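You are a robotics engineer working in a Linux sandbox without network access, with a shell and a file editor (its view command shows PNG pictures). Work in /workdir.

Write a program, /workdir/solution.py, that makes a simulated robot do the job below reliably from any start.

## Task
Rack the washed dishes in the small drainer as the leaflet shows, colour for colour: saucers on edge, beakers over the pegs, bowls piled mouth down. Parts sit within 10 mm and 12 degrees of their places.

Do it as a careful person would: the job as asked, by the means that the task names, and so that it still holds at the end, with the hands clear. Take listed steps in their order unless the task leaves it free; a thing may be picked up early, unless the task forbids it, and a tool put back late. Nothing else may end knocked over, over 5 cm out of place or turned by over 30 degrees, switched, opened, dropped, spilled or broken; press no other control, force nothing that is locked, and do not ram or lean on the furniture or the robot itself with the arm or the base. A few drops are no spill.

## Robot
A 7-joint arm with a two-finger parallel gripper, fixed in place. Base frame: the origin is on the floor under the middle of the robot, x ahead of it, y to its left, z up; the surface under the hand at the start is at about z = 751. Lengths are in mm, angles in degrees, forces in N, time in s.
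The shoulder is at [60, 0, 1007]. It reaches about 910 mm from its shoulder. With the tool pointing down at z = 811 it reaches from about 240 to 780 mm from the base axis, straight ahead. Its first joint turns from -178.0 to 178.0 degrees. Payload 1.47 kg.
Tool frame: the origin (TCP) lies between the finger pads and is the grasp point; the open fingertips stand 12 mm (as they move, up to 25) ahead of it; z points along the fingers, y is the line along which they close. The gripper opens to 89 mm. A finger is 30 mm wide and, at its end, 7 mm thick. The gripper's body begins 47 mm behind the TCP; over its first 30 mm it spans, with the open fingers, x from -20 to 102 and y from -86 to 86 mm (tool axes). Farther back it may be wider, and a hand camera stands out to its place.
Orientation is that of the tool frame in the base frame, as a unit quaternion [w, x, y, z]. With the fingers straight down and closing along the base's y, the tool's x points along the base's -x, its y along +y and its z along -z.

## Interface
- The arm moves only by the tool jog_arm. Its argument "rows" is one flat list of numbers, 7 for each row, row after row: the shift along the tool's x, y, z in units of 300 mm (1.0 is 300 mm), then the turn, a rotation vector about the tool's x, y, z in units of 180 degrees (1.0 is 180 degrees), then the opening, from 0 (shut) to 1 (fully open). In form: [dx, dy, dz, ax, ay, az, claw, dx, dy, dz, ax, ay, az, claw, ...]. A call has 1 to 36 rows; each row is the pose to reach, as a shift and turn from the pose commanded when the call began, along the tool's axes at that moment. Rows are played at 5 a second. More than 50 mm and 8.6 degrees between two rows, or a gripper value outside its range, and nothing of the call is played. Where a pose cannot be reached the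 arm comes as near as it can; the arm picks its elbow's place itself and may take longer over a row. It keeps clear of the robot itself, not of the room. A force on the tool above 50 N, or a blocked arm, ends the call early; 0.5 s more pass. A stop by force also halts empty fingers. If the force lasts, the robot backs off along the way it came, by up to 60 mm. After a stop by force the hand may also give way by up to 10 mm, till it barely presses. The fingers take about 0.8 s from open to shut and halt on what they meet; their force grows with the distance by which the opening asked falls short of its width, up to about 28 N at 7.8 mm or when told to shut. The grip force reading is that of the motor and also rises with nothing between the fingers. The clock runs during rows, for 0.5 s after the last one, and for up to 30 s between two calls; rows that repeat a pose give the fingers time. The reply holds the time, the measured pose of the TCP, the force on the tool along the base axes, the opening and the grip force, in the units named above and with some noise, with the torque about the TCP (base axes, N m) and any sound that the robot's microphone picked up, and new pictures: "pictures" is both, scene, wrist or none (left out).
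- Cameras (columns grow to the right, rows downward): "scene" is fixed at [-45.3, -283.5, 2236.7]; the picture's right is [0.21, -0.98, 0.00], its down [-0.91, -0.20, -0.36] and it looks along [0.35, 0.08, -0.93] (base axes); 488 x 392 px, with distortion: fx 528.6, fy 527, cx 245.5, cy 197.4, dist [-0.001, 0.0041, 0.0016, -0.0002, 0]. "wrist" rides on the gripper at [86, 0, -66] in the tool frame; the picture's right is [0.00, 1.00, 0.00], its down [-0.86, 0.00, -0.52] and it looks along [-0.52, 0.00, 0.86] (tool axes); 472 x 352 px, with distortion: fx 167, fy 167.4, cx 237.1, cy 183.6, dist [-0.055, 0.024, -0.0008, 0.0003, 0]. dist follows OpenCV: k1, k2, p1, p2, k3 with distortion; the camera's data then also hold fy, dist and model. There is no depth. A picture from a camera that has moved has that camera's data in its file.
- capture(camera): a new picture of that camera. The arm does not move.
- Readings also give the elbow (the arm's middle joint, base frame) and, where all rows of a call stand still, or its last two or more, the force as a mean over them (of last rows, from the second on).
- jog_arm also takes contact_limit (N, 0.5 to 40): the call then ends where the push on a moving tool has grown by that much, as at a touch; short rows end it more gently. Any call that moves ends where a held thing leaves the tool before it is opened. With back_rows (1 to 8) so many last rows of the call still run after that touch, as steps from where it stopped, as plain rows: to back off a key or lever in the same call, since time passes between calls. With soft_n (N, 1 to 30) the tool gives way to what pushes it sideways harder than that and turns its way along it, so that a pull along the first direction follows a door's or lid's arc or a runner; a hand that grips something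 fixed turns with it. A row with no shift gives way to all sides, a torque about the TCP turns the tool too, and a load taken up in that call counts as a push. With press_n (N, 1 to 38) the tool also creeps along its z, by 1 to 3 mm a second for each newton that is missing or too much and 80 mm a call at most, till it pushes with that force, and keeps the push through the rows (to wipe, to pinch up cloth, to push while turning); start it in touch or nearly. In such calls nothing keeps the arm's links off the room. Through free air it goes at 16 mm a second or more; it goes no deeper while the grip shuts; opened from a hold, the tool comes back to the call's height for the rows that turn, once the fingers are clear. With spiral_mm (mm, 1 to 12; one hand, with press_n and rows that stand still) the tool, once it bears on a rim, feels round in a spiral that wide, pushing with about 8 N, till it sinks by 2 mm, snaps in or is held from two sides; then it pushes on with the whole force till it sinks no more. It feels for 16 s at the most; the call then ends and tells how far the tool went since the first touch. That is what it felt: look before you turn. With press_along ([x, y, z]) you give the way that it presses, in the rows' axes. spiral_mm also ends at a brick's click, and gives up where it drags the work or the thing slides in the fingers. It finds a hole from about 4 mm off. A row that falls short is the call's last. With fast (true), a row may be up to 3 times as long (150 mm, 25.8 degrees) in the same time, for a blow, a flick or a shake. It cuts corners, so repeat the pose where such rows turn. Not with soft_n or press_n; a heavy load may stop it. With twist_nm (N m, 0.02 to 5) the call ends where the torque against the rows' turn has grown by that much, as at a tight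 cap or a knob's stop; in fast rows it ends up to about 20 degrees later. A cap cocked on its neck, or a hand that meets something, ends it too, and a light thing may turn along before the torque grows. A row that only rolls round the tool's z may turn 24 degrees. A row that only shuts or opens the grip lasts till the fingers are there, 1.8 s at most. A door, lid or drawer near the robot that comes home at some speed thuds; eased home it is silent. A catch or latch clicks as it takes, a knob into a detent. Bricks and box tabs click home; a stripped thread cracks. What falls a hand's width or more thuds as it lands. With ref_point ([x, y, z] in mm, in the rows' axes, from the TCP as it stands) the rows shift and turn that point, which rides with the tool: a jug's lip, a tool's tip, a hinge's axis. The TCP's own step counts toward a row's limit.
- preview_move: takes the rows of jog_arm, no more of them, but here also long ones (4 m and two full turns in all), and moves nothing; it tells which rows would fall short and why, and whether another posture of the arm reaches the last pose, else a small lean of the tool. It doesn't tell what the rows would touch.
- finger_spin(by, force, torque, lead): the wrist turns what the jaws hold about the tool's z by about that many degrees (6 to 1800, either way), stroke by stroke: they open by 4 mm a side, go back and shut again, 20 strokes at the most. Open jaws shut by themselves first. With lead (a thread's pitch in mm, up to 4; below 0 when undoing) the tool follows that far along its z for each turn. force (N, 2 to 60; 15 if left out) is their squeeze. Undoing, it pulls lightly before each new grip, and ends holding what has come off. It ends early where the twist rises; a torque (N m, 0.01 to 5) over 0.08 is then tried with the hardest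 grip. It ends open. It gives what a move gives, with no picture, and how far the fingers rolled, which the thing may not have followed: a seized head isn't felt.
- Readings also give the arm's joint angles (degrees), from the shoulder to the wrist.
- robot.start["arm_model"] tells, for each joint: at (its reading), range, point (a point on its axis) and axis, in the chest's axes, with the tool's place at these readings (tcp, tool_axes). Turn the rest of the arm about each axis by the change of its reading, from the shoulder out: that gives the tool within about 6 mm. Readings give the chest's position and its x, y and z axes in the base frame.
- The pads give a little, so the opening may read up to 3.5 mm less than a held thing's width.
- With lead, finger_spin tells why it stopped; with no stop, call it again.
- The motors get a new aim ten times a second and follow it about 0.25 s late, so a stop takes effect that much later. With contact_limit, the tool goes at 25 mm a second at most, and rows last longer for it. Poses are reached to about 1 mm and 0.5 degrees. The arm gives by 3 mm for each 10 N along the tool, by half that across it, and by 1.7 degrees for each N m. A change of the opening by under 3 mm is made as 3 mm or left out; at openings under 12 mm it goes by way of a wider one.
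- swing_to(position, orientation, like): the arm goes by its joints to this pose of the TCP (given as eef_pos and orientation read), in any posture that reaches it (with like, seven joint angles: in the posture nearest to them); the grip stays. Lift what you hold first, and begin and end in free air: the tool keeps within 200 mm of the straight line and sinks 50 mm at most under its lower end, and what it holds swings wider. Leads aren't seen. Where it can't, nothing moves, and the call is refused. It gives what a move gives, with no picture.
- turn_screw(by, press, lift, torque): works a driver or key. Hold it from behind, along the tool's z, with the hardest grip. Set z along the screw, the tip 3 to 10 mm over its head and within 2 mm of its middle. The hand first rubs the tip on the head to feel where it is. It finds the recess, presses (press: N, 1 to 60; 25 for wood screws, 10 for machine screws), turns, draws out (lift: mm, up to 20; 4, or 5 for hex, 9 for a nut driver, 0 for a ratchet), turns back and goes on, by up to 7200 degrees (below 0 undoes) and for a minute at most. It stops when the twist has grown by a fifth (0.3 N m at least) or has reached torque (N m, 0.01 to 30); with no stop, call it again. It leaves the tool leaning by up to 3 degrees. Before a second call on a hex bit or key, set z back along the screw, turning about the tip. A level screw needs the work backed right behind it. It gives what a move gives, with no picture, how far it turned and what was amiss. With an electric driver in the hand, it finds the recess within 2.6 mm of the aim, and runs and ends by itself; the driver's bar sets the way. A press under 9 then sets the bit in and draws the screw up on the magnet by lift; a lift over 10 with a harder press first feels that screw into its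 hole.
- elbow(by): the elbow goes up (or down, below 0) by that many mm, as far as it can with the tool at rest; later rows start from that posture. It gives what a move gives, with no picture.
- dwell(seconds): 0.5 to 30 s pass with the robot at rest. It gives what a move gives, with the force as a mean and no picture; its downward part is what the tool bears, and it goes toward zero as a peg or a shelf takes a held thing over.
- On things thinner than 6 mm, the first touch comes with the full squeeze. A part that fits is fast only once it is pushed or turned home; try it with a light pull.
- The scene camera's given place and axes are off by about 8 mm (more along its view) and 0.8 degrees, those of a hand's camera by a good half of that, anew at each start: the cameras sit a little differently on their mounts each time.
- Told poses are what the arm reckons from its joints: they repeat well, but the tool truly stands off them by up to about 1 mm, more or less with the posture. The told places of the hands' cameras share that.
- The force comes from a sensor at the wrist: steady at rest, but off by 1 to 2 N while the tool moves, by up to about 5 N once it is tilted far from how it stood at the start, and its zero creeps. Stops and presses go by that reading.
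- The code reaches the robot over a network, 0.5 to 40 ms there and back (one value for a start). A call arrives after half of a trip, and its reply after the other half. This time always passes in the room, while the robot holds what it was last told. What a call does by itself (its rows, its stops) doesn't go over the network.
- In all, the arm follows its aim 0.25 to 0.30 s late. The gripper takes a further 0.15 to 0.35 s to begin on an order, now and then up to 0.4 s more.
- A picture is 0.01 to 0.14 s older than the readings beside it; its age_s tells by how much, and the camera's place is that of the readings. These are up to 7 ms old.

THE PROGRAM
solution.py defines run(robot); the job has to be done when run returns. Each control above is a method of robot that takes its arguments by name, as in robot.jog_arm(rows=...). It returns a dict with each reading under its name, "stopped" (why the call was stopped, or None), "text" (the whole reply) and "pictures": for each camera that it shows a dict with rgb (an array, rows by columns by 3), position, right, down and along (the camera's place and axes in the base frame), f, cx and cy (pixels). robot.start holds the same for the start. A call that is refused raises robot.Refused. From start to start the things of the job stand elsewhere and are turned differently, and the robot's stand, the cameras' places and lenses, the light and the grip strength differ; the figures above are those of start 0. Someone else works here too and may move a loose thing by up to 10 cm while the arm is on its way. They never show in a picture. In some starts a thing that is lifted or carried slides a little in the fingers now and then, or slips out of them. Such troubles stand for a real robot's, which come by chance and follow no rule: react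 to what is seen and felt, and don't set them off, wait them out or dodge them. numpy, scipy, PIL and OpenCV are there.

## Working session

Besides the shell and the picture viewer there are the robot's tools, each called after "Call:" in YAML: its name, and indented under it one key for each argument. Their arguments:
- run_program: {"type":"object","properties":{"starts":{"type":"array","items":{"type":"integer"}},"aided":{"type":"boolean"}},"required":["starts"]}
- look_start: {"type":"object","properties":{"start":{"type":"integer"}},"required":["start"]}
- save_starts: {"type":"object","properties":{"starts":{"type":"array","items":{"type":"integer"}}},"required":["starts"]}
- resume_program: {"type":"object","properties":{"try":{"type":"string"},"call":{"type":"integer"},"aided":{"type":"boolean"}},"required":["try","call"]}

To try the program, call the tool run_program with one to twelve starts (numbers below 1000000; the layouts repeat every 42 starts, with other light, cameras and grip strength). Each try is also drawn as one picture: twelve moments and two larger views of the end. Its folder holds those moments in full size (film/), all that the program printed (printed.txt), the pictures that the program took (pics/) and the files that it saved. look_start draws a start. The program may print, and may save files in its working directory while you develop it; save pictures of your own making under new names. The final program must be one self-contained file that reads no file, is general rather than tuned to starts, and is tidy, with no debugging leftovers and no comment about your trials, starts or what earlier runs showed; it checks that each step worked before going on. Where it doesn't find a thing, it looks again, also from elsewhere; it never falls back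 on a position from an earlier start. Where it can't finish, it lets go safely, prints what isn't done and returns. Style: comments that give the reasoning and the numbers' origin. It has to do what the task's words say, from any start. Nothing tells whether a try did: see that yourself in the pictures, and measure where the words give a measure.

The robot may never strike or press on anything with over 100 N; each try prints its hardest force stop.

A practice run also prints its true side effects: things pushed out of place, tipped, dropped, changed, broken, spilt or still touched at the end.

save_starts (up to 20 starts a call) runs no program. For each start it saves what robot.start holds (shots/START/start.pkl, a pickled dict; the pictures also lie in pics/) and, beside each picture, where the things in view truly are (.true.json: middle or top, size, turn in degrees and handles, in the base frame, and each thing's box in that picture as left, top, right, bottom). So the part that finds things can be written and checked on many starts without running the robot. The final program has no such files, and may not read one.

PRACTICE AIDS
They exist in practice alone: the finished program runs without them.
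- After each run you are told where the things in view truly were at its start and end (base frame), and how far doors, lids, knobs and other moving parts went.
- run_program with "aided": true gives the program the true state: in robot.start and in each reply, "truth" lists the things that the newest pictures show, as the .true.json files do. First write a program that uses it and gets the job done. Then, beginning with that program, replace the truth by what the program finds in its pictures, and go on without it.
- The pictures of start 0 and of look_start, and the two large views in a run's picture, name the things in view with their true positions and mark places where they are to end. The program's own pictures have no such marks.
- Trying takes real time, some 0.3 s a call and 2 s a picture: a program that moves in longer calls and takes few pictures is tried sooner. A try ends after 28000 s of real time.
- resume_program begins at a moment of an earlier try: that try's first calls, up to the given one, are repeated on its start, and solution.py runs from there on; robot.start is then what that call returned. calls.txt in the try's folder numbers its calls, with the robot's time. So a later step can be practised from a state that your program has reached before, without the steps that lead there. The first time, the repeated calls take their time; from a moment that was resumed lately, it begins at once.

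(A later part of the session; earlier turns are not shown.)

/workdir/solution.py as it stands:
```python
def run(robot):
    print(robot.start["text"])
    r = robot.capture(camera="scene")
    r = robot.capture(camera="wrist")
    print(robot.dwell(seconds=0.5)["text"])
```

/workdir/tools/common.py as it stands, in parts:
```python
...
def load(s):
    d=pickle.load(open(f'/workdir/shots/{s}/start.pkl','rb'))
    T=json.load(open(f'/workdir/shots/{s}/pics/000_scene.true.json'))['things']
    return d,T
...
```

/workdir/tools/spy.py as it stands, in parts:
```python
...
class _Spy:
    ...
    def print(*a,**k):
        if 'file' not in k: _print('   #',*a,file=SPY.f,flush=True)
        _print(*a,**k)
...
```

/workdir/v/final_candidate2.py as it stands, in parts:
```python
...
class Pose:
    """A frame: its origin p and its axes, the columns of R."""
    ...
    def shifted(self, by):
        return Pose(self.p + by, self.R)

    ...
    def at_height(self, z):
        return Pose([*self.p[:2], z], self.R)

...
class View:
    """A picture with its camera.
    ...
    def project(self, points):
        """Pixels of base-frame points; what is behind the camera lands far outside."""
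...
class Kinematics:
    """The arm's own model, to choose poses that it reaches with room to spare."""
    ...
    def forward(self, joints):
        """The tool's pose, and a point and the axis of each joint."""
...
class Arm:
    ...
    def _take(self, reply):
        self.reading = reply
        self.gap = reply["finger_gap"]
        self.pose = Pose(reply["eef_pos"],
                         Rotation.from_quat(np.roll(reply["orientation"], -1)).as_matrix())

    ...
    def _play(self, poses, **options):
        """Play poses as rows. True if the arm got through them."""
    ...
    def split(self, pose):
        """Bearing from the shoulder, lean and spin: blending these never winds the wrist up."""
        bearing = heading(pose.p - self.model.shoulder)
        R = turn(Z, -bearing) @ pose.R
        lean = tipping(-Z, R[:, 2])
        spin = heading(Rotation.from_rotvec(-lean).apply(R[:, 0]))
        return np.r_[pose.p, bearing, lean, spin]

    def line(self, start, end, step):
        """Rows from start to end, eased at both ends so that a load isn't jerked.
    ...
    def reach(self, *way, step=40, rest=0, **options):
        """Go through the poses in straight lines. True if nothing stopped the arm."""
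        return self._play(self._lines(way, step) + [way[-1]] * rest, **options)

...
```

View /tmp/blk.png

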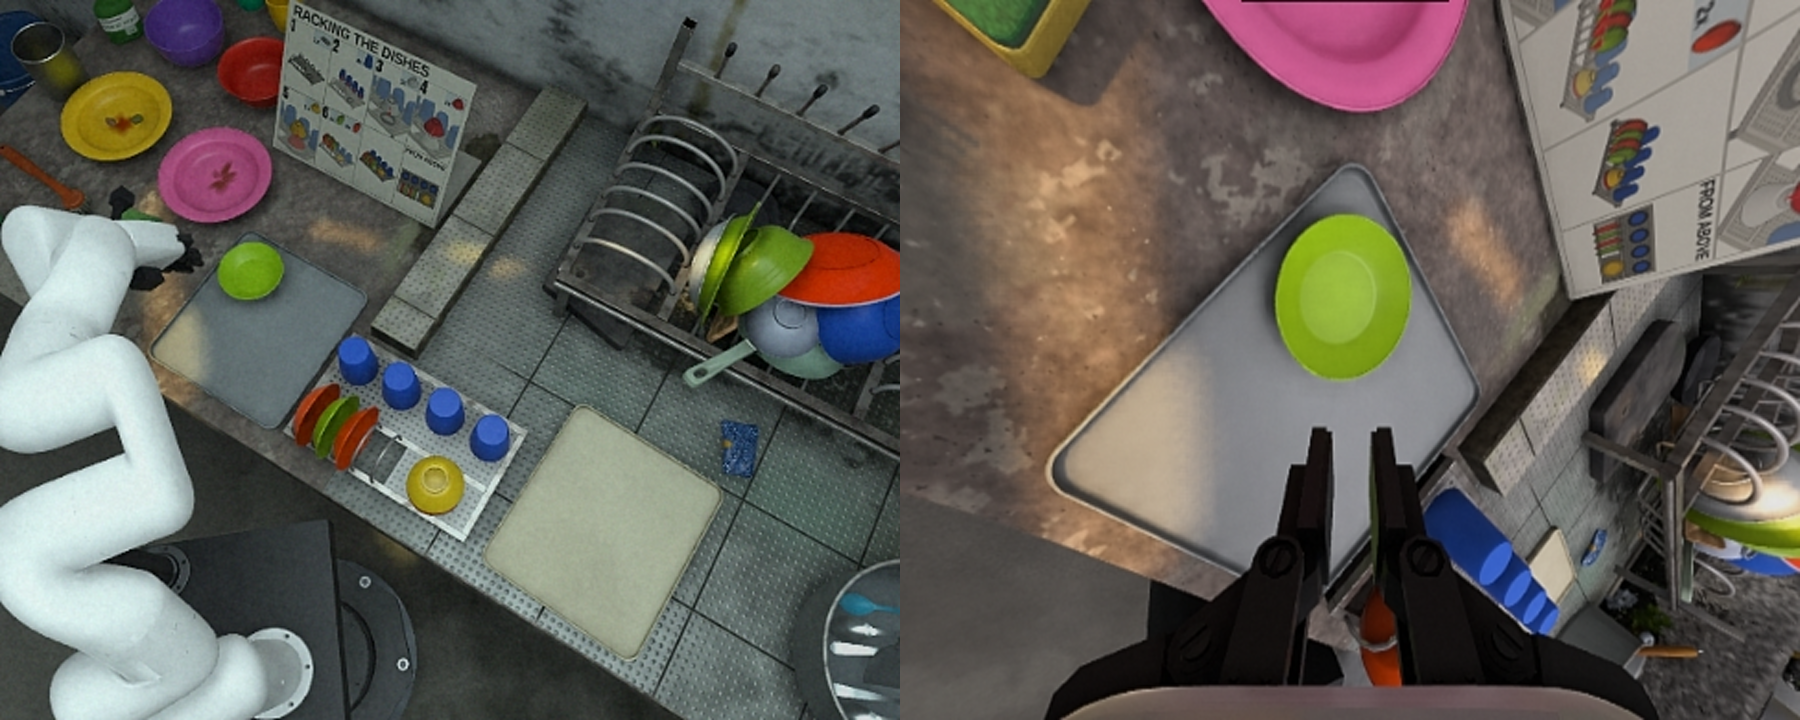

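```bash
cd /workdir && python - <<'E'
import re,glob
for f in sorted(glob.glob('runs/0[23]*/trace.txt')):
    js=[(int(m.group(1)),m.group(0)) for m in re.finditer(r"J \[(-?\d+),[^\]]*\]",open(f).read())]
    if js:
        hi=max(js);lo=min(js)
        if hi[0]>95 or lo[0]<-95: print(f,hi[1],lo[1],sum(j>105 for j,_ in js))
E
grep -n "J \[1[01][0-9]," -B2 -A1 runs/039_start728600/trace.txt | cut -c1-220; grep -h "preview" runs/0[23]*/trace.txt | grep -i "short" | sed 's/[0-9]\+/N/g' | sort | uniq -c | sort -rn | head -20
```

```text
runs/020_start28/trace.txt J [109, -8, -62, 129, 44, 64, -26] J [6, -7, -11, 122, 20, 54, -22] 8
runs/020_start43/trace.txt J [138, -45, -66, 133, -10, 53, -7] J [1, -4, 18, 119, 23, 55, -24] 8
runs/023_start43/trace.txt J [148, -34, -98, 134, 15, 48, -19] J [12, 35, 3, 67, 16, 65, -13] 11
runs/023_start47/trace.txt J [100, 20, 1, 130, -87, 36, 44] J [-17, 42, 29, 58, -3, 68, -3] 0
runs/023_start48/trace.txt J [106, 56, 1, 62, -43, 80, 31] J [-23, 26, 27, 82, 5, 60, -8] 1
runs/023_start49/trace.txt J [102, 49, -11, 76, -39, 64, 25] J [-21, -5, -1, 118, 21, 56, -22] 0
runs/023_start51/trace.txt J [122, 15, -24, 97, 28, 59, -24] J [-61, 24, 126, 141, 34, 52, -14] 4
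runs/023_start70/trace.txt J [114, 32, -24, 74, -3, 61, 7] J [16, 30, -12, 75, 26, 65, -19] 2
runs/024_start50/trace.txt J [143, 13, -42, 131, -18, -5, 19] J [-15, 24, 16, 95, 19, 34, -18] 10
runs/024_start52/trace.txt J [109, 20, -14, 89, -14, 58, 14] J [-84, 55, 117, 132, -38, 64, 21] 1
runs/024_start54/trace.txt J [112, 36, -19, 101, -32, 64, 40] J [-41, 30, 40, 82, -3, 59, -3] 10
runs/025_start57/trace.txt J [113, 11, -9, 100, 2, 53, -1] J [11, -1, 46, 125, 52, 68, -27] 8
runs/026_start102/trace.txt J [125, -14, -99, 137, 32, 62, -41] J [-29, 0, 12, 115, 21, 55, -22] 4
runs/026_start85/trace.txt J [146, -50, -96, 135, -6, 46, -4] J [5, -5, -2, 122, 22, 54, -24] 14
runs/026_start87/trace.txt J [99, 16, -40, 99, -7, 54, 11] J [-49, -1, 3, 117, 21, 54, -22] 0
runs/026_start90/trace.txt J [111, 13, -15, 100, -16, 55, 16] J [-1, 7, -7, 106, 22, 55, -22] 3
runs/026_start93/trace.txt J [133, 16, -38, 96, 32, 62, -26] J [-63, 25, 128, 141, 33, 52, -12] 11
runs/026_start96/trace.txt J [99, 52, -21, 75, -28, 65, 24] J [-73, 90, 97, 136, -44, 71, 26] 0
runs/028_start31/trace.txt J [108, 23, -11, 86, -14, 58, 14] J [-31, 28, 40, 97, 0, 31, -6] 7
runs/028_start39/trace.txt J [96, 31, 4, 111, -53, 62, 47] J [-34, 14, 32, 99, 11, 57, -13] 0
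runs/032_start1003/trace.txt J [101, 51, -12, 75, -38, 62, 24] J [-26, 17, 13, 93, 15, 58, -15] 0
runs/032_start1007/trace.txt J [105, 51, -26, 81, -29, 52, 17] J [-20, 5, -4, 109, 21, 55, -21] 0
runs/032_start1029/trace.txt J [100, 24, -26, 96, -11, 33, 13] J [-20, 31, 19, 73, 7, 63, -9] 0
runs/032_start1040/trace.txt J [107, 53, -11, 72, -45, 48, 10] J [-6, -12, 0, 126, 21, 57, -23] 6
runs/032_start31/trace.txt J [96, 58, 2, 60, -41, 84, 37] J [-27, 33, 23, 73, 4, 62, -7] 0
runs/033_start1003/trace.txt J [97, 53, -9, 75, -42, 60, 26] J [-30, -13, -1, 128, 21, 55, -24] 0
runs/033_start1004/trace.txt J [108, 53, -29, 79, -25, 53, 15] J [-22, -27, 0, 140, 22, 58, -27] 1
runs/033_start1016/trace.txt J [104, 48, 3, 82, -58, 55, 24] J [11, 36, 1, 65, 17, 66, -13] 0
runs/033_start1028/trace.txt J [138, -22, -99, 137, 30, 51, -31] J [-9, -5, 0, 122, 21, 54, -23] 11
runs/037_start1005/trace.txt J [110, -21, -100, 133, 23, 64, -36] J [-23, -18, 0, 132, 21, 58, -24] 8
runs/037_start1055/trace.txt J [96, 13, 9, 134, -82, 39, 40] J [-27, 0, 12, 112, 21, 57, -21] 0
runs/037_start1070/trace.txt J [108, 18, -5, 128, -94, 27, 39] J [-10, -6, 0, 121, 21, 55, -23] 3
runs/037_start1078/trace.txt J [105, 65, 1, 50, -47, 72, 19] J [-11, 31, 26, 76, 3, 61, -7] 0
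runs/037_start1089/trace.txt J [100, 54, -15, 70, -31, 70, 29] J [-9, 2, -7, 113, 21, 54, -22] 0
runs/039_start728600/trace.txt J [121, 19, -25, 93, -10, 56, 12] J [-16, 24, 23, 87, 8, 57, -11] 9
266-218 capture wrist
267-219 preview_move every row is in reach
268:220 jog_a 13 t 309.7 [94.9, 565.2, 799.2] F [-0.3, 0.4, 0.3] gap 13.7 0.0 J [103, 32, -4, 108, -56, 51, 36] 
269-221 capture wrist
270-   . hover [ 1.  -0.5  0. ] 0.88 0.88
271:222 jog_a 3 t 311.9 [120.1, 571.1, 774.7] F [0.1, 0.9, 0.4] gap 13.7 0.1 J [101, 36, -6, 107, -59, 47, 37] 
272:223 jog_a 3 t 313.7 [119.4, 571.2, 774.8] F [0.3, 0.7, 0.8] gap 5.3 26.7 J [101, 36, -6, 107, -58, 48, 37] 
273-224 jog_a 30 t 320.3 [180.8, 366.3, 963.9] F [0.1, 0.0, -0.3] gap 5.3 26.9 J [89, -20, -38, 143, 40, 58, -21] 
--
297-245 jog_a 3 t 347.4 [41.5, 431.4, 773.5] F [0.0, 0.5, 0.2] gap 14.1 0.1 J [80, 14, 24, 144, -96, 41, 54] 
298-246 jog_a 3 t 349.0 [41.4, 431.4, 773.4] F [0.0, 0.9, 0.2] gap 5.3 26.2 J [80, 14, 24, 144, -96, 41, 54] 
299:247 jog_a 34 t 356.4 [210.0, 341.6, 964.3] F [0.3, 0.3, -0.1] gap 5.3 26.5 J [100, -27, -53, 143, 29, 57, -17] 
300-248 capture wrist
301-   . in hand [ 0.9  1.2 -1.9] [-0.1  0.2  0.2] 0.71 1.0
302:249 jog_a 1 t 357.2 [206.2, 344.4, 953.7] F [0.6, 0.2, 0.4] gap 5.3 26.8 J [101, -26, -54, 144, 30, 56, -19] 
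303:250 jog_a 4 t 361.6 [204.9, 345.1, 867.6] F [0.3, -0.7, 1.3] gap 5.3 26.4 J [117, -11, -72, 146, 47, 51, -39] stopped in row 4: TOUCH
304-251 capture wrist
305-   . in hand [ 0.2  0.3 -0.3] [-0.1 -0.  -0. ] 0.69 0.9
306:252 jog_a 1 t 362.3 [205.6, 344.7, 867.7] F [-0.9, -1.4, 4.3] gap 5.3 26.4 J [118, -10, -72, 146, 47, 52, -40] 
307:253 jog_a 3 t 364.3 [205.6, 344.7, 867.8] F [-0.2, -0.2, 0.6] gap 14.1 0.1 J [117, -10, -72, 146, 47, 52, -39] 
308:254 jog_a 4 t 365.8 [225.8, 329.1, 890.6] F [0.0, -0.2, -0.1] gap 14.1 0.1 J [109, -16, -68, 145, 38, 54, -34] 
309-255 preview_move every row is in reach
--
313-259 capture wrist
314-260 preview_move every row is in reach
315:261 jog_a 16 t 376.3 [104.3, 517.5, 972.4] F [-0.2, -0.6, 0.2] gap 14.1 0.1 J [115, 11, -46, 110, 45, 69, -44] 
316-262 capture wrist
--
346-289 capture wrist
347-290 preview_move every row is in reach
348:291 jog_a 12 t 424.5 [-4.5, 634.0, 799.2] F [-0.6, 0.3, 0.4] gap 14.1 0.0 J [109, 41, -2, 94, -57, 50, 28] 
349-292 capture wrist
350-   . hover [ 1.4 -0.   0. ] 0.88 0.86
351:293 jog_a 3 t 426.7 [18.7, 646.7, 773.7] F [-0.4, 0.4, 0.3] gap 14.1 0.0 J [107, 45, -3, 92, -59, 47, 28] 
352:294 jog_a 3 t 428.2 [18.7, 646.7, 773.6] F [-0.2, 0.3, 0.3] gap 5.3 26.5 J [107, 45, -3, 92, -59, 47, 28] 
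353-295 jog_a 34 t 435.7 [268.5, 293.8, 964.4] F [0.2, 0.3, -0.4] gap 5.3 26.6 J [74, -15, -42, 137, 35, 72, -32] 
      5 N preview_move would fall short: row N (row N: the arm is stretched; short by N.N mm and N.N degrees; another posture of the arm reaches the last pose)
      4 N preview_move would fall short: row N, N, N (row N: the arm is stretched; short by N.N mm and N.N degrees; another posture of the arm reaches the last pose)
      1 N preview_move ll short: row N (row N: joint N at its end (N is at the shoulder); short by N.N mm and N.N degrees; another posture of the arm reaches the last pose)
```

```bash
cd /workdir && cat runs/040_start728600/pics/331_scene.json; echo; python - <<'E'
import pickle,glob,numpy as np
for f in sorted(glob.glob('shots/*/start.pkl'),key=lambda s:int(s.split('/')[1]))[:42]:
    d=pickle.load(open(f,'rb'));print(f.split('/')[1],np.round(d['pictures']['scene']['position']),np.round(d['joint angles']))
E
```

```text
{"position": [328.5, 22.4, 1906.5], "right": [0.9892, -0.1467, 0.0], "down": [-0.1375, -0.9271, -0.3486], "along": [0.0511, 0.3448, -0.9373], "f": 385.6, "cx": 245.5, "cy": 197.4, "fy": 384.4, "dist": [-0.001, 0.0041, 0.0016, -0.0002, 0], "model": "radial", "age_s": 0.075}
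0 [ -45. -284. 2237.] [-52. -13.  -0. 122.  -0.  72. 127.]
1 [ 294.  -28. 2240.] [  52.    4.    0.   93.    0.   84. -127.]
2 [ 174.  269. 1876.] [-51. -10.  -0. 108.  -0.  82. 128.]
3 [ 234. -172. 1912.] [  51.    4.    1.   89.   -0.   87. -128.]
4 [ 180.  247. 1929.] [-34.   1.  -3. 105.   0.  74. 144.]
5 [ 252.  282. 1963.] [  86.  -41.  -63.  120.  -36.   84. -145.]
6 [  90.  467. 1918.] [  59.  -14.    2.  115.    0.   78. -120.]
7 [ 171.  258. 1930.] [-107.  -71.   45.  123.   46.  112.  113.]
8 [  31.  453. 1918.] [ 86. -23.  -0. 133.  -0.  70. -94.]
9 [-114.  525. 1925.] [104.  -5.   1. 104.   0.  81. -75.]
10 [ 166.  142. 1915.] [  43.    2.    2.  104.   -0.   74. -136.]
11 [ 192.  294. 1933.] [  32.    1.    4.  108.   -0.   71. -144.]
12 [ 192.   36. 1907.] [  42.    2.    2.   97.    0.   81. -136.]
13 [  78. -150. 2264.] [-98. -63.  47. 120.  43. 107. 123.]
14 [ 184.  -35. 1947.] [  80.  -42.  -54.  114.  -33.   93. -148.]
15 [  54.  463. 1944.] [  31.    1.    3.  107.   -0.   72. -146.]
16 [ 380.  202. 1939.] [ 95.  -3.   1. 107.   0.  76. -85.]
17 [ 446.   -7. 1884.] [  71.  -28.  -41.  128.  -19.   75. -141.]
18 [ 200.  266. 1948.] [  74.  -16.   -1.  124.   -0.   72. -106.]
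19 [  54. -292. 1895.] [-52. -15.  -0. 124.  -0.  72. 128.]
20 [ 315.  132. 1943.] [ 88.   5.   0. 102.   0.  73. -92.]
21 [ 278.   98. 2282.] [  51.    1.    2.   94.    0.   86. -127.]
22 [ -61.  311. 2270.] [ 92.  -1.   0. 106.   0.  74. -88.]
23 [ 203.  284. 1955.] [  88.  -32.  -59.  107.  -27.   92. -147.]
24 [  53.  570. 1886.] [  64.  -16.    4.  119.    1.   77. -113.]
25 [ 307.  163. 1953.] [  47.   -1.    0.  107.    0.   74. -132.]
26 [ 447.   -2. 1902.] [  55.  -18.  -36.  119.  -11.   76. -156.]
27 [ 146.  243. 2282.] [  72.    1.    2.  100.    0.   79. -106.]
28 [ 420.   72. 1901.] [ 86. -19.   0. 122.   0.  77. -94.]
29 [ 139.   -6. 1925.] [  68.  -34.  -32.  123.  -17.   87. -139.]
30 [ -10.  -21. 2255.] [-30.   1.  -4. 107.   0.  72. 147.]
31 [ 316.  216. 1947.] [  46.  -12.   -0.  108.   -0.   84. -135.]
32 [ 290.  -39. 2224.] [  65.  -16.  -31.  118.   -8.   76. -143.]
33 [ 269.  120. 1940.] [  77.  -51.  -50.  128.  -37.   90. -140.]
34 [ 179.  414. 1914.] [-41. -15.  17. 121.   4.  73. 154.]
35 [  70. -748. 1512.] [  90.  -30.  -59.  124.  -27.   74. -138.]
36 [ 286.  -25. 1948.] [-35. -18.  15. 122.   5.  75. 158.]
37 [ -61.  124. 2236.] [  41.  -13.    2.  106.    1.   87. -136.]
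38 [  95.  175. 1908.] [  47.   -6.    1.  114.    0.   71. -131.]
39 [ 189.  293. 1945.] [  83.  -58.  -48.  124.  -39.  100. -136.]
40 [ 305.  -63. 1920.] [-93. -46.  45. 119.  31.  96. 125.]
41 [ 179.  228. 1916.] [  39.    2.    2.  101.    0.   77. -139.]
```

```bash
cd /workdir && cat src/p*.py > solution.py && cat > tools/mast.py <<'E'
import sys;sys.path.insert(0,'/workdir')
from solution import *
import pickle
ims=[]
for s in (0,2,19,13,30,34,36,40,35):
    d=pickle.load(open(f'/workdir/shots/{s}/start.pkl','rb'));v=View(d['pictures']['scene'])
    im=cv2.cvtColor(v.rgb.astype(np.uint8),cv2.COLOR_RGB2BGR)
    im=np.clip(255*(im/255.)**0.6,0,255).astype(np.uint8)
    for z in range(735,1600,100):
        p=v.project(np.array([-104,170,z]));cv2.circle(im,tuple(int(k) for k in p),1,(0,0,255),-1)
    cv2.putText(im,str(s),(5,20),0,.7,(0,255,255),2)
    ims.append(im)
cv2.imwrite('/tmp/mast.png',cv2.vconcat([cv2.hconcat(ims[i:i+3]) for i in (0,3,6)]))
E
python tools/mast.py
```

```text
(no output)
```

View /tmp/mast.png

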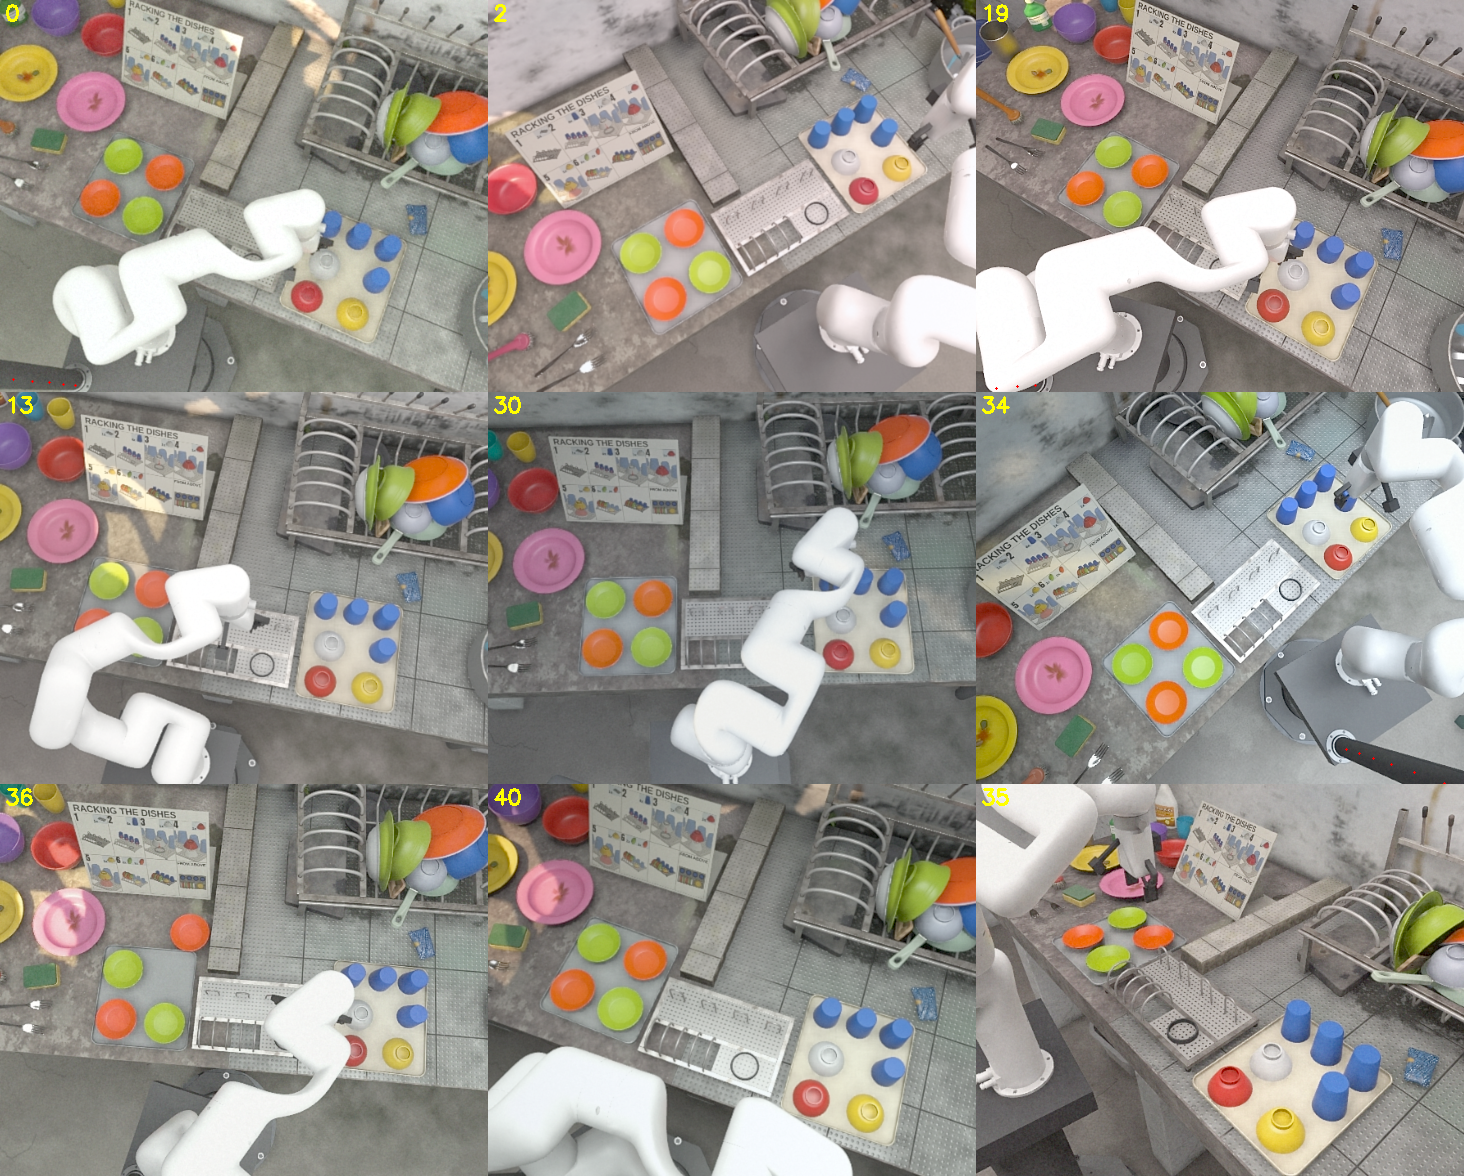

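```bash
cd /workdir && cat > tools/mast2.py <<'E'
import sys;sys.path.insert(0,'/workdir')
from solution import *
import pickle,re,glob
d=pickle.load(open('/workdir/shots/26/start.pkl','rb'));K=Kinematics(d)
print(d['arm_model'])
M=np.array([-104,170])
def info(j):
    t,p,a=K.forward(np.array(j,float))
    e=p[3];ax=a[3]
    return e,ax,np.linalg.norm(e[:2]-M),np.linalg.norm((e+45*ax)[:2]-M),np.linalg.norm((e-45*ax)[:2]-M)
print(info([110.9, 25.2, -8.8, 98.4, -32.3, 49.7, 19.0]))
out=[]
for f in sorted(glob.glob('/workdir/runs/0[23]*/trace.txt')):
    for l in open(f):
        m=re.search(r"J (\[[^\]]*\])",l)
        if m:
            j=eval(m.group(1));e,ax,d0,d1,d2=info(j)
            if min(d1,d2)<110: out.append((round(min(d1,d2)),round(d0),f.split('/')[-2],l[:14],j,e.round()))
for o in sorted(out,key=lambda o:o[:2])[:70]:print(o)
print(len(out))
E
python tools/mast2.py
```

```text
{'at': [55.4, -18.37, -35.64, 118.94, -10.83, 76.38, -156.17], 'range': [[-175.0, 175.0], [-116.0, 118.0], [-175.0, 175.0], [-3.0, 181.0], [-175.0, 175.0], [-95.0, 178.0], [-175.0, 175.0]], 'point': [[60.0, 0.0, 0.0], [60.0, 0.0, 0.0], [7.6, -76.0, 278.1], [55.7, -60.1, 291.5], [382.7, 67.8, 285.0], [382.7, 67.8, 285.0], [452.3, 98.5, 188.0]], 'axis': [[0.0, 0.0, 1.0], [-0.8231, 0.5679, 0.0], [-0.179, -0.2594, 0.949], [-0.3549, 0.9167, 0.1837], [0.8896, 0.3915, -0.2351], [-0.4026, 0.9154, 0.001], [0.0, 0.0011, -1.0]], 'slides': [False, False, False, False, False, False, False], 'tcp': [452.3, 98.7, 38.2], 'tool_axes': [[-1.0, 0.0016, 0.0], [0.0016, 1.0, 0.0011], [0.0, 0.0011, -1.0]]}
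(array([   6.44542784,  163.23105569, 1250.05707783]), array([-0.97263359, -0.22303981, -0.06509343]), np.float64(110.65265987220808), np.float64(68.76222736308313), np.float64(154.24855890856213))
(52, 94, '020_start45', '178 jog_a 14 t', [-19, -57, 15, 156, -6, 71, 20], array([-142.,   84., 1209.]))
(53, 91, '028_start36', '142 jog_a 10 t', [-16, -51, 31, 151, 8, 61, 4], array([-124.,   81., 1226.]))
(53, 91, '033_start36', '142 jog_a 11 t', [-16, -51, 31, 151, 8, 61, 5], array([-124.,   81., 1226.]))
(53, 91, '033_start78', '209 jog_a 17 t', [-16, -51, 31, 150, 7, 63, 4], array([-124.,   81., 1226.]))
(53, 92, '032_start1002', '142 jog_a 11 t', [-16, -50, 31, 151, 8, 62, 5], array([-120.,   80., 1230.]))
(53, 92, '033_start1002', '188 jog_a 11 t', [-16, -50, 31, 151, 7, 62, 5], array([-120.,   80., 1230.]))
(53, 93, '028_start35', '119 jog_a 10 t', [-16, -49, 30, 150, 6, 61, 6], array([-117.,   78., 1234.]))
(54, 92, '033_start78', '142 jog_a 11 t', [-16, -51, 30, 149, 7, 63, 4], array([-124.,   80., 1227.]))
(55, 92, '020_start44', '279 jog_a 17 t', [-16, -53, 30, 152, 7, 63, 5], array([-131.,   82., 1220.]))
(55, 96, '024_start55', '232 jog_a 17 t', [-16, -49, 26, 150, 2, 64, 9], array([-116.,   74., 1235.]))
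(55, 96, '026_start139', '252 jog_a 17 t', [-16, -49, 26, 152, 2, 61, 9], array([-116.,   74., 1235.]))
(55, 97, '025_start97', '96 jog_a 11 t ', [-16, -49, 25, 150, 2, 64, 9], array([-116.,   74., 1235.]))
(56, 98, '026_start87', '144 jog_a 14 t', [-18, -57, 15, 157, -6, 70, 20], array([-143.,   80., 1209.]))
(56, 100, '025_start84', '283 jog_a 17 t', [-18, -49, 15, 152, -8, 66, 19], array([-114.,   71., 1237.]))
(56, 100, '025_start84', '308 jog_a 11 t', [-18, -50, 14, 152, -8, 66, 20], array([-118.,   71., 1234.]))
(56, 100, '037_start1050', '119 jog_a 11 t', [-18, -49, 15, 152, -7, 67, 19], array([-114.,   71., 1237.]))
(56, 100, '037_start1050', '142 jog_a 11 t', [-18, -50, 14, 152, -7, 67, 19], array([-118.,   71., 1234.]))
(56, 101, '020_start42', '112 jog_a 11 t', [-18, -49, 14, 151, -8, 67, 19], array([-115.,   70., 1238.]))
(57, 95, '032_start36', '471 jog_a 11 t', [-15, -50, 31, 151, 7, 61, 6], array([-122.,   77., 1230.]))
(57, 95, '033_start1002', '119 jog_a 11 t', [-15, -50, 31, 151, 7, 61, 5], array([-122.,   77., 1230.]))
(57, 95, '033_start36', '209 jog_a 17 t', [-15, -51, 31, 152, 7, 61, 5], array([-126.,   78., 1226.]))
(57, 96, '032_start1002', '119 jog_a 10 t', [-15, -50, 30, 151, 6, 62, 5], array([-122.,   76., 1230.]))
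(57, 96, '032_start1002', '426 jog_a 11 t', [-15, -50, 30, 151, 7, 62, 5], array([-122.,   76., 1230.]))
(57, 96, '032_start36', '119 jog_a 11 t', [-15, -50, 30, 152, 7, 61, 5], array([-122.,   76., 1230.]))
(57, 101, '025_start61', '644 jog_a 11 t', [-18, -48, 14, 151, -8, 65, 19], array([-111.,   69., 1241.]))
(57, 101, '025_start61', '646 jog_a 1 t ', [-18, -48, 14, 148, -8, 68, 18], array([-111.,   69., 1241.]))
(58, 96, '033_start78', '188 jog_a 10 t', [-15, -51, 30, 150, 7, 63, 5], array([-125.,   77., 1227.]))
(58, 100, '026_start139', '96 jog_a 11 t ', [-15, -49, 26, 152, 2, 61, 10], array([-118.,   71., 1235.]))
(58, 102, '025_start61', '47 jog_a 11 t ', [-18, -47, 15, 150, -8, 66, 19], array([-107.,   68., 1244.]))
(58, 102, '025_start61', '162 jog_a 11 t', [-18, -47, 15, 151, -8, 65, 19], array([-107.,   68., 1244.]))
(58, 102, '025_start61', '209 jog_a 11 t', [-18, -47, 15, 151, -8, 65, 19], array([-107.,   68., 1244.]))
(58, 102, '025_start61', '320 jog_a 11 t', [-18, -47, 15, 151, -8, 66, 19], array([-107.,   68., 1244.]))
(58, 102, '025_start61', '441 jog_a 17 t', [-18, -47, 15, 151, -8, 65, 19], array([-107.,   68., 1244.]))
(58, 102, '026_start103', '121 jog_a 11 t', [-18, -47, 15, 152, -8, 64, 20], array([-107.,   68., 1244.]))
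(58, 102, '026_start103', '306 jog_a 11 t', [-18, -47, 15, 152, -7, 64, 19], array([-107.,   68., 1244.]))
(58, 102, '026_start103', '308 jog_a 1 t ', [-18, -47, 15, 149, -8, 67, 18], array([-107.,   68., 1244.]))
(58, 102, '032_start1027', '47 jog_a 11 t ', [-18, -47, 15, 151, -8, 65, 20], array([-107.,   68., 1244.]))
(58, 102, '032_start1027', '142 jog_a 11 t', [-18, -47, 15, 152, -8, 65, 19], array([-107.,   68., 1244.]))
(58, 102, '032_start1027', '233 jog_a 17 t', [-18, -47, 15, 152, -8, 64, 19], array([-107.,   68., 1244.]))
(58, 102, '033_start1000', '143 jog_a 14 t', [-17, -50, 15, 154, -7, 66, 20], array([-119.,   69., 1234.]))
(59, 100, '026_start139', '119 jog_a 11 t', [-15, -49, 25, 152, 2, 61, 10], array([-118.,   71., 1235.]))
(59, 102, '020_start42', '41 jog_a 9 t 6', [-16, -43, 27, 146, 1, 61, 9], array([ -93.,   68., 1253.]))
(59, 103, '025_start61', '96 jog_a 11 t ', [-18, -47, 14, 150, -8, 66, 19], array([-107.,   68., 1244.]))
(59, 103, '025_start61', '487 jog_a 11 t', [-18, -47, 14, 150, -8, 66, 19], array([-107.,   68., 1244.]))
(59, 103, '025_start84', '190 jog_a 11 t', [-17, -50, 14, 152, -8, 66, 20], array([-120.,   68., 1234.]))
(59, 103, '026_start103', '214 jog_a 11 t', [-18, -47, 14, 152, -8, 64, 19], array([-107.,   68., 1244.]))
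(59, 104, '020_start42', '212 jog_a 17 t', [-17, -49, 14, 151, -8, 67, 19], array([-116.,   67., 1238.]))
(59, 104, '023_start42', '96 jog_a 11 t ', [-17, -49, 14, 151, -8, 67, 20], array([-116.,   67., 1238.]))
(59, 104, '023_start42', '142 jog_a 11 t', [-17, -49, 14, 151, -8, 67, 20], array([-116.,   67., 1238.]))
(59, 104, '023_start42', '166 jog_a 11 t', [-17, -49, 14, 151, -8, 67, 20], array([-116.,   67., 1238.]))
(59, 104, '023_start42', '210 jog_a 17 t', [-17, -49, 14, 151, -8, 67, 19], array([-116.,   67., 1238.]))
(59, 104, '023_start42', '256 jog_a 17 t', [-17, -49, 14, 151, -8, 67, 20], array([-116.,   67., 1238.]))
(59, 104, '025_start84', '143 jog_a 11 t', [-17, -49, 14, 152, -8, 66, 20], array([-116.,   67., 1238.]))
(59, 104, '025_start84', '166 jog_a 11 t', [-17, -49, 14, 152, -8, 66, 20], array([-116.,   67., 1238.]))
(59, 104, '025_start84', '213 jog_a 11 t', [-17, -49, 14, 152, -8, 67, 20], array([-116.,   67., 1238.]))
(59, 104, '025_start84', '237 jog_a 9 t ', [-17, -49, 14, 152, -8, 67, 20], array([-116.,   67., 1238.]))
(59, 104, '025_start84', '331 jog_a 11 t', [-17, -49, 14, 152, -8, 66, 20], array([-116.,   67., 1238.]))
(59, 104, '037_start1050', '47 jog_a 11 t ', [-17, -49, 14, 152, -8, 67, 21], array([-116.,   67., 1238.]))
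(59, 104, '037_start1050', '96 jog_a 11 t ', [-17, -49, 14, 152, -8, 67, 20], array([-116.,   67., 1238.]))
(59, 104, '037_start1050', '166 jog_a 11 t', [-17, -49, 14, 152, -8, 67, 20], array([-116.,   67., 1238.]))
(59, 104, '037_start1050', '189 jog_a 11 t', [-17, -49, 14, 152, -8, 67, 20], array([-116.,   67., 1238.]))
(59, 104, '037_start1050', '256 jog_a 18 t', [-17, -49, 14, 152, -8, 67, 19], array([-116.,   67., 1238.]))
(60, 94, '020_start42', '19 jog_a 10 t ', [-13, -44, 45, 140, 16, 60, -4], array([-104.,   76., 1244.]))
(60, 99, '033_start36', '188 jog_a 11 t', [-14, -49, 30, 151, 6, 61, 6], array([-119.,   72., 1234.]))
(60, 101, '026_start103', '19 jog_a 10 t ', [-16, -36, 47, 138, 11, 54, 0], array([ -67.,   76., 1265.]))
(60, 102, '022_start46', '187 jog_a 15 t', [-21, -47, 5, 151, 25, 72, -35], array([-105.,   68., 1245.]))
(60, 102, '022_start46', '380 jog_a 20 t', [-21, -47, 5, 150, 25, 72, -35], array([-105.,   68., 1245.]))
(60, 102, '025_start61', '446 jog_a 11 t', [-18, -59, 11, 156, -10, 75, 25], array([-150.,   79., 1202.]))
(60, 103, '039_start728600', '291 jog_a 12 t', [109, 41, -2, 94, -57, 50, 28], array([ -14.,  220., 1194.]))
(60, 104, '023_start42', '189 jog_a 11 t', [-17, -50, 13, 151, -8, 67, 20], array([-120.,   67., 1234.]))
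779
```

```bash
cd /workdir && sed -n 340,350p runs/039_start728600/trace.txt | cut -c1-200; python - <<'E'
import pickle
L=pickle.load(open('/workdir/runs/039_start728600/log.pkl','rb'))
for n in (288,291):
    e=L[n];print(e['name'],e['call'],e['eef_pos'],e['orientation'],e['joint angles'])
import numpy as np
print(np.round(np.reshape(L[291]['kw']['rows'],(-1,7)),4).tolist())
open('/workdir/solution.py','w').write(f'''
ROWS={L[291]['kw']['rows']!r}
def run(robot):
    print(robot.start["text"])
    r=robot.capture(camera="scene")
    r=robot.jog_arm(rows=ROWS,pictures="scene")
    print(r["text"])
''')
E
```

```text
283 jog_a 10 t 413.7 [319.2, 248.0, 997.5] F [-0.5, 0.5, 0.2] gap 14.1 0.0 J [71, -37, -32, 145, -2, 55, -8] 
284 capture wrist
285 preview_move every row is in reach
286 jog_a 18 t 418.1 [130.6, 610.4, 997.2] F [0.0, -0.1, -0.2] gap 14.1 0.1 J [97, 19, -23, 92, 29, 60, -23] 
287 capture wrist
288 jog_a 10 t 420.7 [5.7, 612.2, 997.5] F [-0.6, 0.4, 0.1] gap 14.1 0.1 J [121, 19, -25, 93, -10, 56, 12] 
289 capture wrist
290 preview_move every row is in reach
291 jog_a 12 t 424.5 [-4.5, 634.0, 799.2] F [-0.6, 0.3, 0.4] gap 14.1 0.0 J [109, 41, -2, 94, -57, 50, 28] 
292 capture wrist
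   . hover [ 1.4 -0.   0. ] 0.88 0.86
288 jog_arm [5.7, 612.2, 997.5] [0.002, 0.688, 0.702, 0.184] [121.8, 19.5, -25.0, 93.9, -10.7, 56.1, 12.9]
291 jog_arm [-4.5, 634.0, 799.2] [0.186, 0.464, 0.803, 0.323] [109.3, 41.2, -2.7, 94.4, -57.9, 50.2, 28.5]
[[0.0, 0.0, 0.0, 0.0, -0.0, 0.0, 0.1575], [-0.0063, -0.016, 0.0484, -0.011, 0.0028, -0.0147, 0.1575], [-0.0144, -0.0364, 0.1097, -0.0251, 0.0057, -0.0334, 0.1575], [-0.0248, -0.0629, 0.1896, -0.0437, 0.0084, -0.0575, 0.1575], [-0.037, -0.0936, 0.2824, -0.0657, 0.01, -0.0855, 0.1575], [-0.0491, -0.1244, 0.3753, -0.088, 0.01, -0.1133, 0.1575], [-0.0596, -0.1509, 0.4551, -0.1073, 0.0086, -0.137, 0.1575], [-0.0676, -0.1712, 0.5165, -0.1222, 0.0067, -0.155, 0.1575], [-0.074, -0.1873, 0.5648, -0.1341, 0.0047, -0.1691, 0.1575], [-0.0906, -0.2046, 0.627, -0.1341, 0.0047, -0.1691, 0.1575], [-0.0906, -0.2046, 0.627, -0.1341, 0.0047, -0.1691, 0.1575], [-0.0906, -0.2046, 0.627, -0.1341, 0.0047, -0.1691, 0.1575]]
```

Call:
resume_program:
  try: "038_start728600"
  call: 287
  aided: true

```text
start 728600: the program ran to its end; ended at 425 s after 2 calls; force stops 0; side effects: none; picture: runs/041_start728600/film.png
truly, at the start (base frame, mm): small steel drainer middle [307.0, 337.0, 785.0], turned -40.0 degrees; orange saucer middle [-26.0, 562.0, 757.0], turned -40.0 degrees; green saucer middle [82.0, 473.0, 757.0], turned 0.0 degrees; orange saucer middle [176.0, 587.0, 757.0], turned 40.0 degrees; green saucer middle [68.0, 676.0, 757.0], turned 80.0 degrees; blue beaker middle [611.0, 280.0, 784.0], turned -43.0 degrees; blue beaker middle [676.0, 220.0, 784.0], turned -18.0 degrees; blue beaker middle [741.0, 161.0, 784.0], turned 7.0 degrees; blue beaker middle [673.0, 87.0, 784.0], turned 32.0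 degrees; white dip bowl middle [557.0, 180.0, 768.0], turned -43.0 degrees; red dip bowl middle [477.0, 110.0, 768.0], turned -43.0 degrees; yellow dip bowl middle [579.0, 24.0, 768.0], turned -43.0 degrees; cream tray middle [602.0, 140.0, 747.0], turned -43.0 degrees
truly, at the end (base frame, mm): small steel drainer middle [307.0, 337.0, 785.0], turned -40.0 degrees; orange saucer middle [223.0, 331.0, 808.0], turned -131.0 degrees; green saucer middle [194.0, 355.0, 808.0], turned -128.0 degrees; orange saucer middle [165.0, 380.0, 809.0], turned 47.0 degrees; green saucer middle [68.0, 676.0, 757.0], turned 80.0 degrees; blue beaker middle [243.0, 462.0, 804.0], turned 62.0 degrees; blue beaker middle [309.0, 407.0, 804.0], turned 103.0 degrees; blue beaker middle [441.0, 298.0, 804.0], turned 38.0 degrees; blue beaker middle [375.0, 353.0, 804.0], turned 32.0 degrees; white dip bowl middle [342.0, 236.0, 788.0], turned -11.0 degrees; red dip bowl middle [342.0, 237.0, 801.0], turned -25.0 degrees; yellow dip bowl middle [343.0, 237.0, 814.0], turned -13.0 degrees; grey tray middle [75.0, 574.0, 747.0], turned -40.0 degrees; sponge middle [-142.0, 799.0, 757.0]; fork middle [-237.0, 762.0, 751.0], turned -32.0 degrees; pink plate middle [13.0, 892.0, 758.0], turned -40.0 degrees
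time_s: 421.9
eef_pos: [5.7, 612.2, 998.5]
orientation: [0.003, 0.689, 0.702, 0.182]
contact_force: [-0.2, 0.3, 0.4]
mean force: [-0.39, 0.05, 0.31]
moment: [-0.05, 0.0, -0.04]
finger_gap: 14.1
finger_force: 0.0
joint angles: [133.3, 22.1, -39.2, 93.7, -3.4, 56.0, 8.3]
elbow: [-17.0, 131.1, 1263.1]
joints allow a turn about the tool's z of: [0.0, -190.0]
chest position: [0.1, -0.3, 1006.9]
chest axes: [[1.0, 0.0, 0.0], [0.0, 1.0, 0.0], [0.0, 0.0, 1.0]]
time_s: 425.5
eef_pos: [-5.0, 634.6, 799.7]
orientation: [0.187, 0.463, 0.804, 0.323]
contact_force: [-0.4, 0.4, 0.1]
mean force: [-0.3, 0.59, 0.05]
moment: [-0.03, -0.01, -0.11]
finger_gap: 14.1
finger_force: 0.3
joint angles: [110.1, 41.3, -3.7, 94.3, -57.1, 50.1, 28.0]
elbow: [-17.0, 219.9, 1192.9]
joints allow a turn about the tool's z of: [10.0, -210.0]
chest position: [0.1, -0.3, 1006.9]
chest axes: [[1.0, 0.0, 0.0], [0.0, 1.0, 0.0], [0.0, 0.0, 1.0]]
```

```bash
cd /workdir && cat > tools/x5.py <<'E'


def run(robot):
    arm=Arm(robot);rng=np.random.default_rng(0);M=np.array([-104,170])
    home=arm.pose;J=robot.start['joint angles'];q=robot.start['orientation']
    goal=Pose([-4.5,634.0,799.2],Rotation.from_quat([0.464,0.803,0.323,0.186]).as_matrix())
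    def st(tag):
        r=arm.reading;print(tag,r['time_s'],r['eef_pos'][2],[round(j) for j in r['joint angles'][:3]],r['elbow'],round(np.linalg.norm(np.array(r['elbow'][:2])-M)),(r['stopped'] or '')[:70])
    def back():
        arm.reach(home,step=20)
        try:
            arm._take(robot.swing_to(position=home.p.tolist(),orientation=q,like=J));arm.aim=arm.pose
        except robot.Refused as e: print('refused',str(e)[:80])
    for p in arm.line(home,goal.at_height(819),40):
        arm._play([p]);st('row')
    back();st('home')
    for k in range(10):
        g=goal.shifted(rng.normal(0,1.5,3))
        arm.reach(arm.aim,g.at_height(g.p[2]+10*rng.integers(1,4)),g,rest=2);st('fast')
        back()
    st('home')
E
cat src/p*.py tools/x5.py > solution.py
```

```text
(no output)
```

Call:
resume_program:
  try: "038_start728600"
  call: 287
  aided: true

```text
start 728600: the program ran to its end; ended at 520 s after 40 calls; force stops 0; side effects: none; picture: runs/042_start728600/film.png
truly, at the start (base frame, mm): small steel drainer middle [307.0, 337.0, 785.0], turned -40.0 degrees; orange saucer middle [-26.0, 562.0, 757.0], turned -40.0 degrees; green saucer middle [82.0, 473.0, 757.0], turned 0.0 degrees; orange saucer middle [176.0, 587.0, 757.0], turned 40.0 degrees; green saucer middle [68.0, 676.0, 757.0], turned 80.0 degrees; blue beaker middle [611.0, 280.0, 784.0], turned -43.0 degrees; blue beaker middle [676.0, 220.0, 784.0], turned -18.0 degrees; blue beaker middle [741.0, 161.0, 784.0], turned 7.0 degrees; blue beaker middle [673.0, 87.0, 784.0], turned 32.0 degrees; white dip bowl middle [557.0, 180.0, 768.0], turned -43.0 degrees; red dip bowl middle [477.0, 110.0, 768.0], turned -43.0 degrees; yellow dip bowl middle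 [579.0, 24.0, 768.0], turned -43.0 degrees; cream tray middle [602.0, 140.0, 747.0], turned -43.0 degrees
truly, at the end (base frame, mm): small steel drainer middle [307.0, 337.0, 785.0], turned -40.0 degrees; orange saucer middle [223.0, 331.0, 808.0], turned -131.0 degrees; green saucer middle [194.0, 355.0, 808.0], turned -128.0 degrees; orange saucer middle [165.0, 380.0, 809.0], turned 47.0 degrees; green saucer middle [68.0, 676.0, 757.0], turned 80.0 degrees; blue beaker middle [243.0, 462.0, 804.0], turned 62.0 degrees; blue beaker middle [309.0, 407.0, 804.0], turned 103.0 degrees; blue beaker middle [441.0, 298.0, 804.0], turned 38.0 degrees; blue beaker middle [375.0, 353.0, 804.0], turned 32.0 degrees; white dip bowl middle [342.0, 236.0, 788.0], turned -11.0 degrees; red dip bowl middle [342.0, 237.0, 801.0], turned -25.0 degrees; yellow dip bowl middle [343.0, 237.0, 814.0], turned -13.0 degrees; grey tray middle [75.0, 574.0, 747.0], turned -40.0 degrees; sponge middle [-142.0, 799.0, 757.0]; fork middle [-237.0, 762.0, 751.0], turned -32.0 degrees; pink plate middle [13.0, 892.0, 758.0], turned -40.0 degrees
row 422.6 983.2 [131, 22, -36] [-16.0, 134.0, 1261.7] 95 
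row 423.7 963.7 [126, 23, -29] [-12.0, 140.0, 1260.0] 97 
row 424.9 937.5 [120, 24, -21] [-6.0, 150.2, 1254.9] 100 
row 426.7 908.8 [114, 26, -12] [-2.1, 166.0, 1245.9] 102 
row 427.5 878.9 [111, 30, -8] [-3.1, 181.1, 1235.0] 102 
row 428.4 853.4 [110, 34, -5] [-6.9, 194.9, 1222.0] 100 
row 429.1 853.4 [110, 34, -5] [-6.0, 195.1, 1222.0] 101 stopped in row 1: the arm was blocked (arm near the robot's body); the
row 430.0 819.0 [110, 39, -3] [-12.9, 211.8, 1202.0] 100 
home 435.4 998.4 [130, 21, -35] [-10.9, 131.1, 1265.0] 101 
fast 438.9 800.3 [110, 41, -3] [-15.0, 219.0, 1194.1] 102 
fast 447.2 801.3 [110, 41, -3] [-15.1, 220.0, 1193.0] 102 
fast 455.5 797.6 [111, 41, -5] [-18.2, 219.1, 1193.0] 99 
fast 464.1 797.6 [110, 41, -3] [-13.9, 219.1, 1195.1] 103 
fast 472.5 799.0 [110, 42, -4] [-18.0, 219.9, 1192.1] 99 
fast 480.8 799.2 [109, 42, -3] [-15.0, 221.0, 1191.2] 103 
fast 489.1 799.9 [109, 41, -3] [-13.9, 220.0, 1194.1] 103 
fast 497.6 797.8 [110, 41, -3] [-16.1, 220.1, 1193.1] 101 
fast 506.2 797.2 [109, 42, -3] [-15.1, 222.0, 1191.0] 103 
fast 514.7 799.0 [110, 41, -3] [-15.9, 219.9, 1191.9] 101 
home 519.6 998.5 [130, 21, -35] [-11.0, 131.0, 1265.1] 101
```

```bash
cd /workdir && cat src/p*.py > solution.py && cmp solution.py v/final_candidate2.py && cmp solution.py runs/038_start728600/solution.py && echo identical
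```

```text
identical
```

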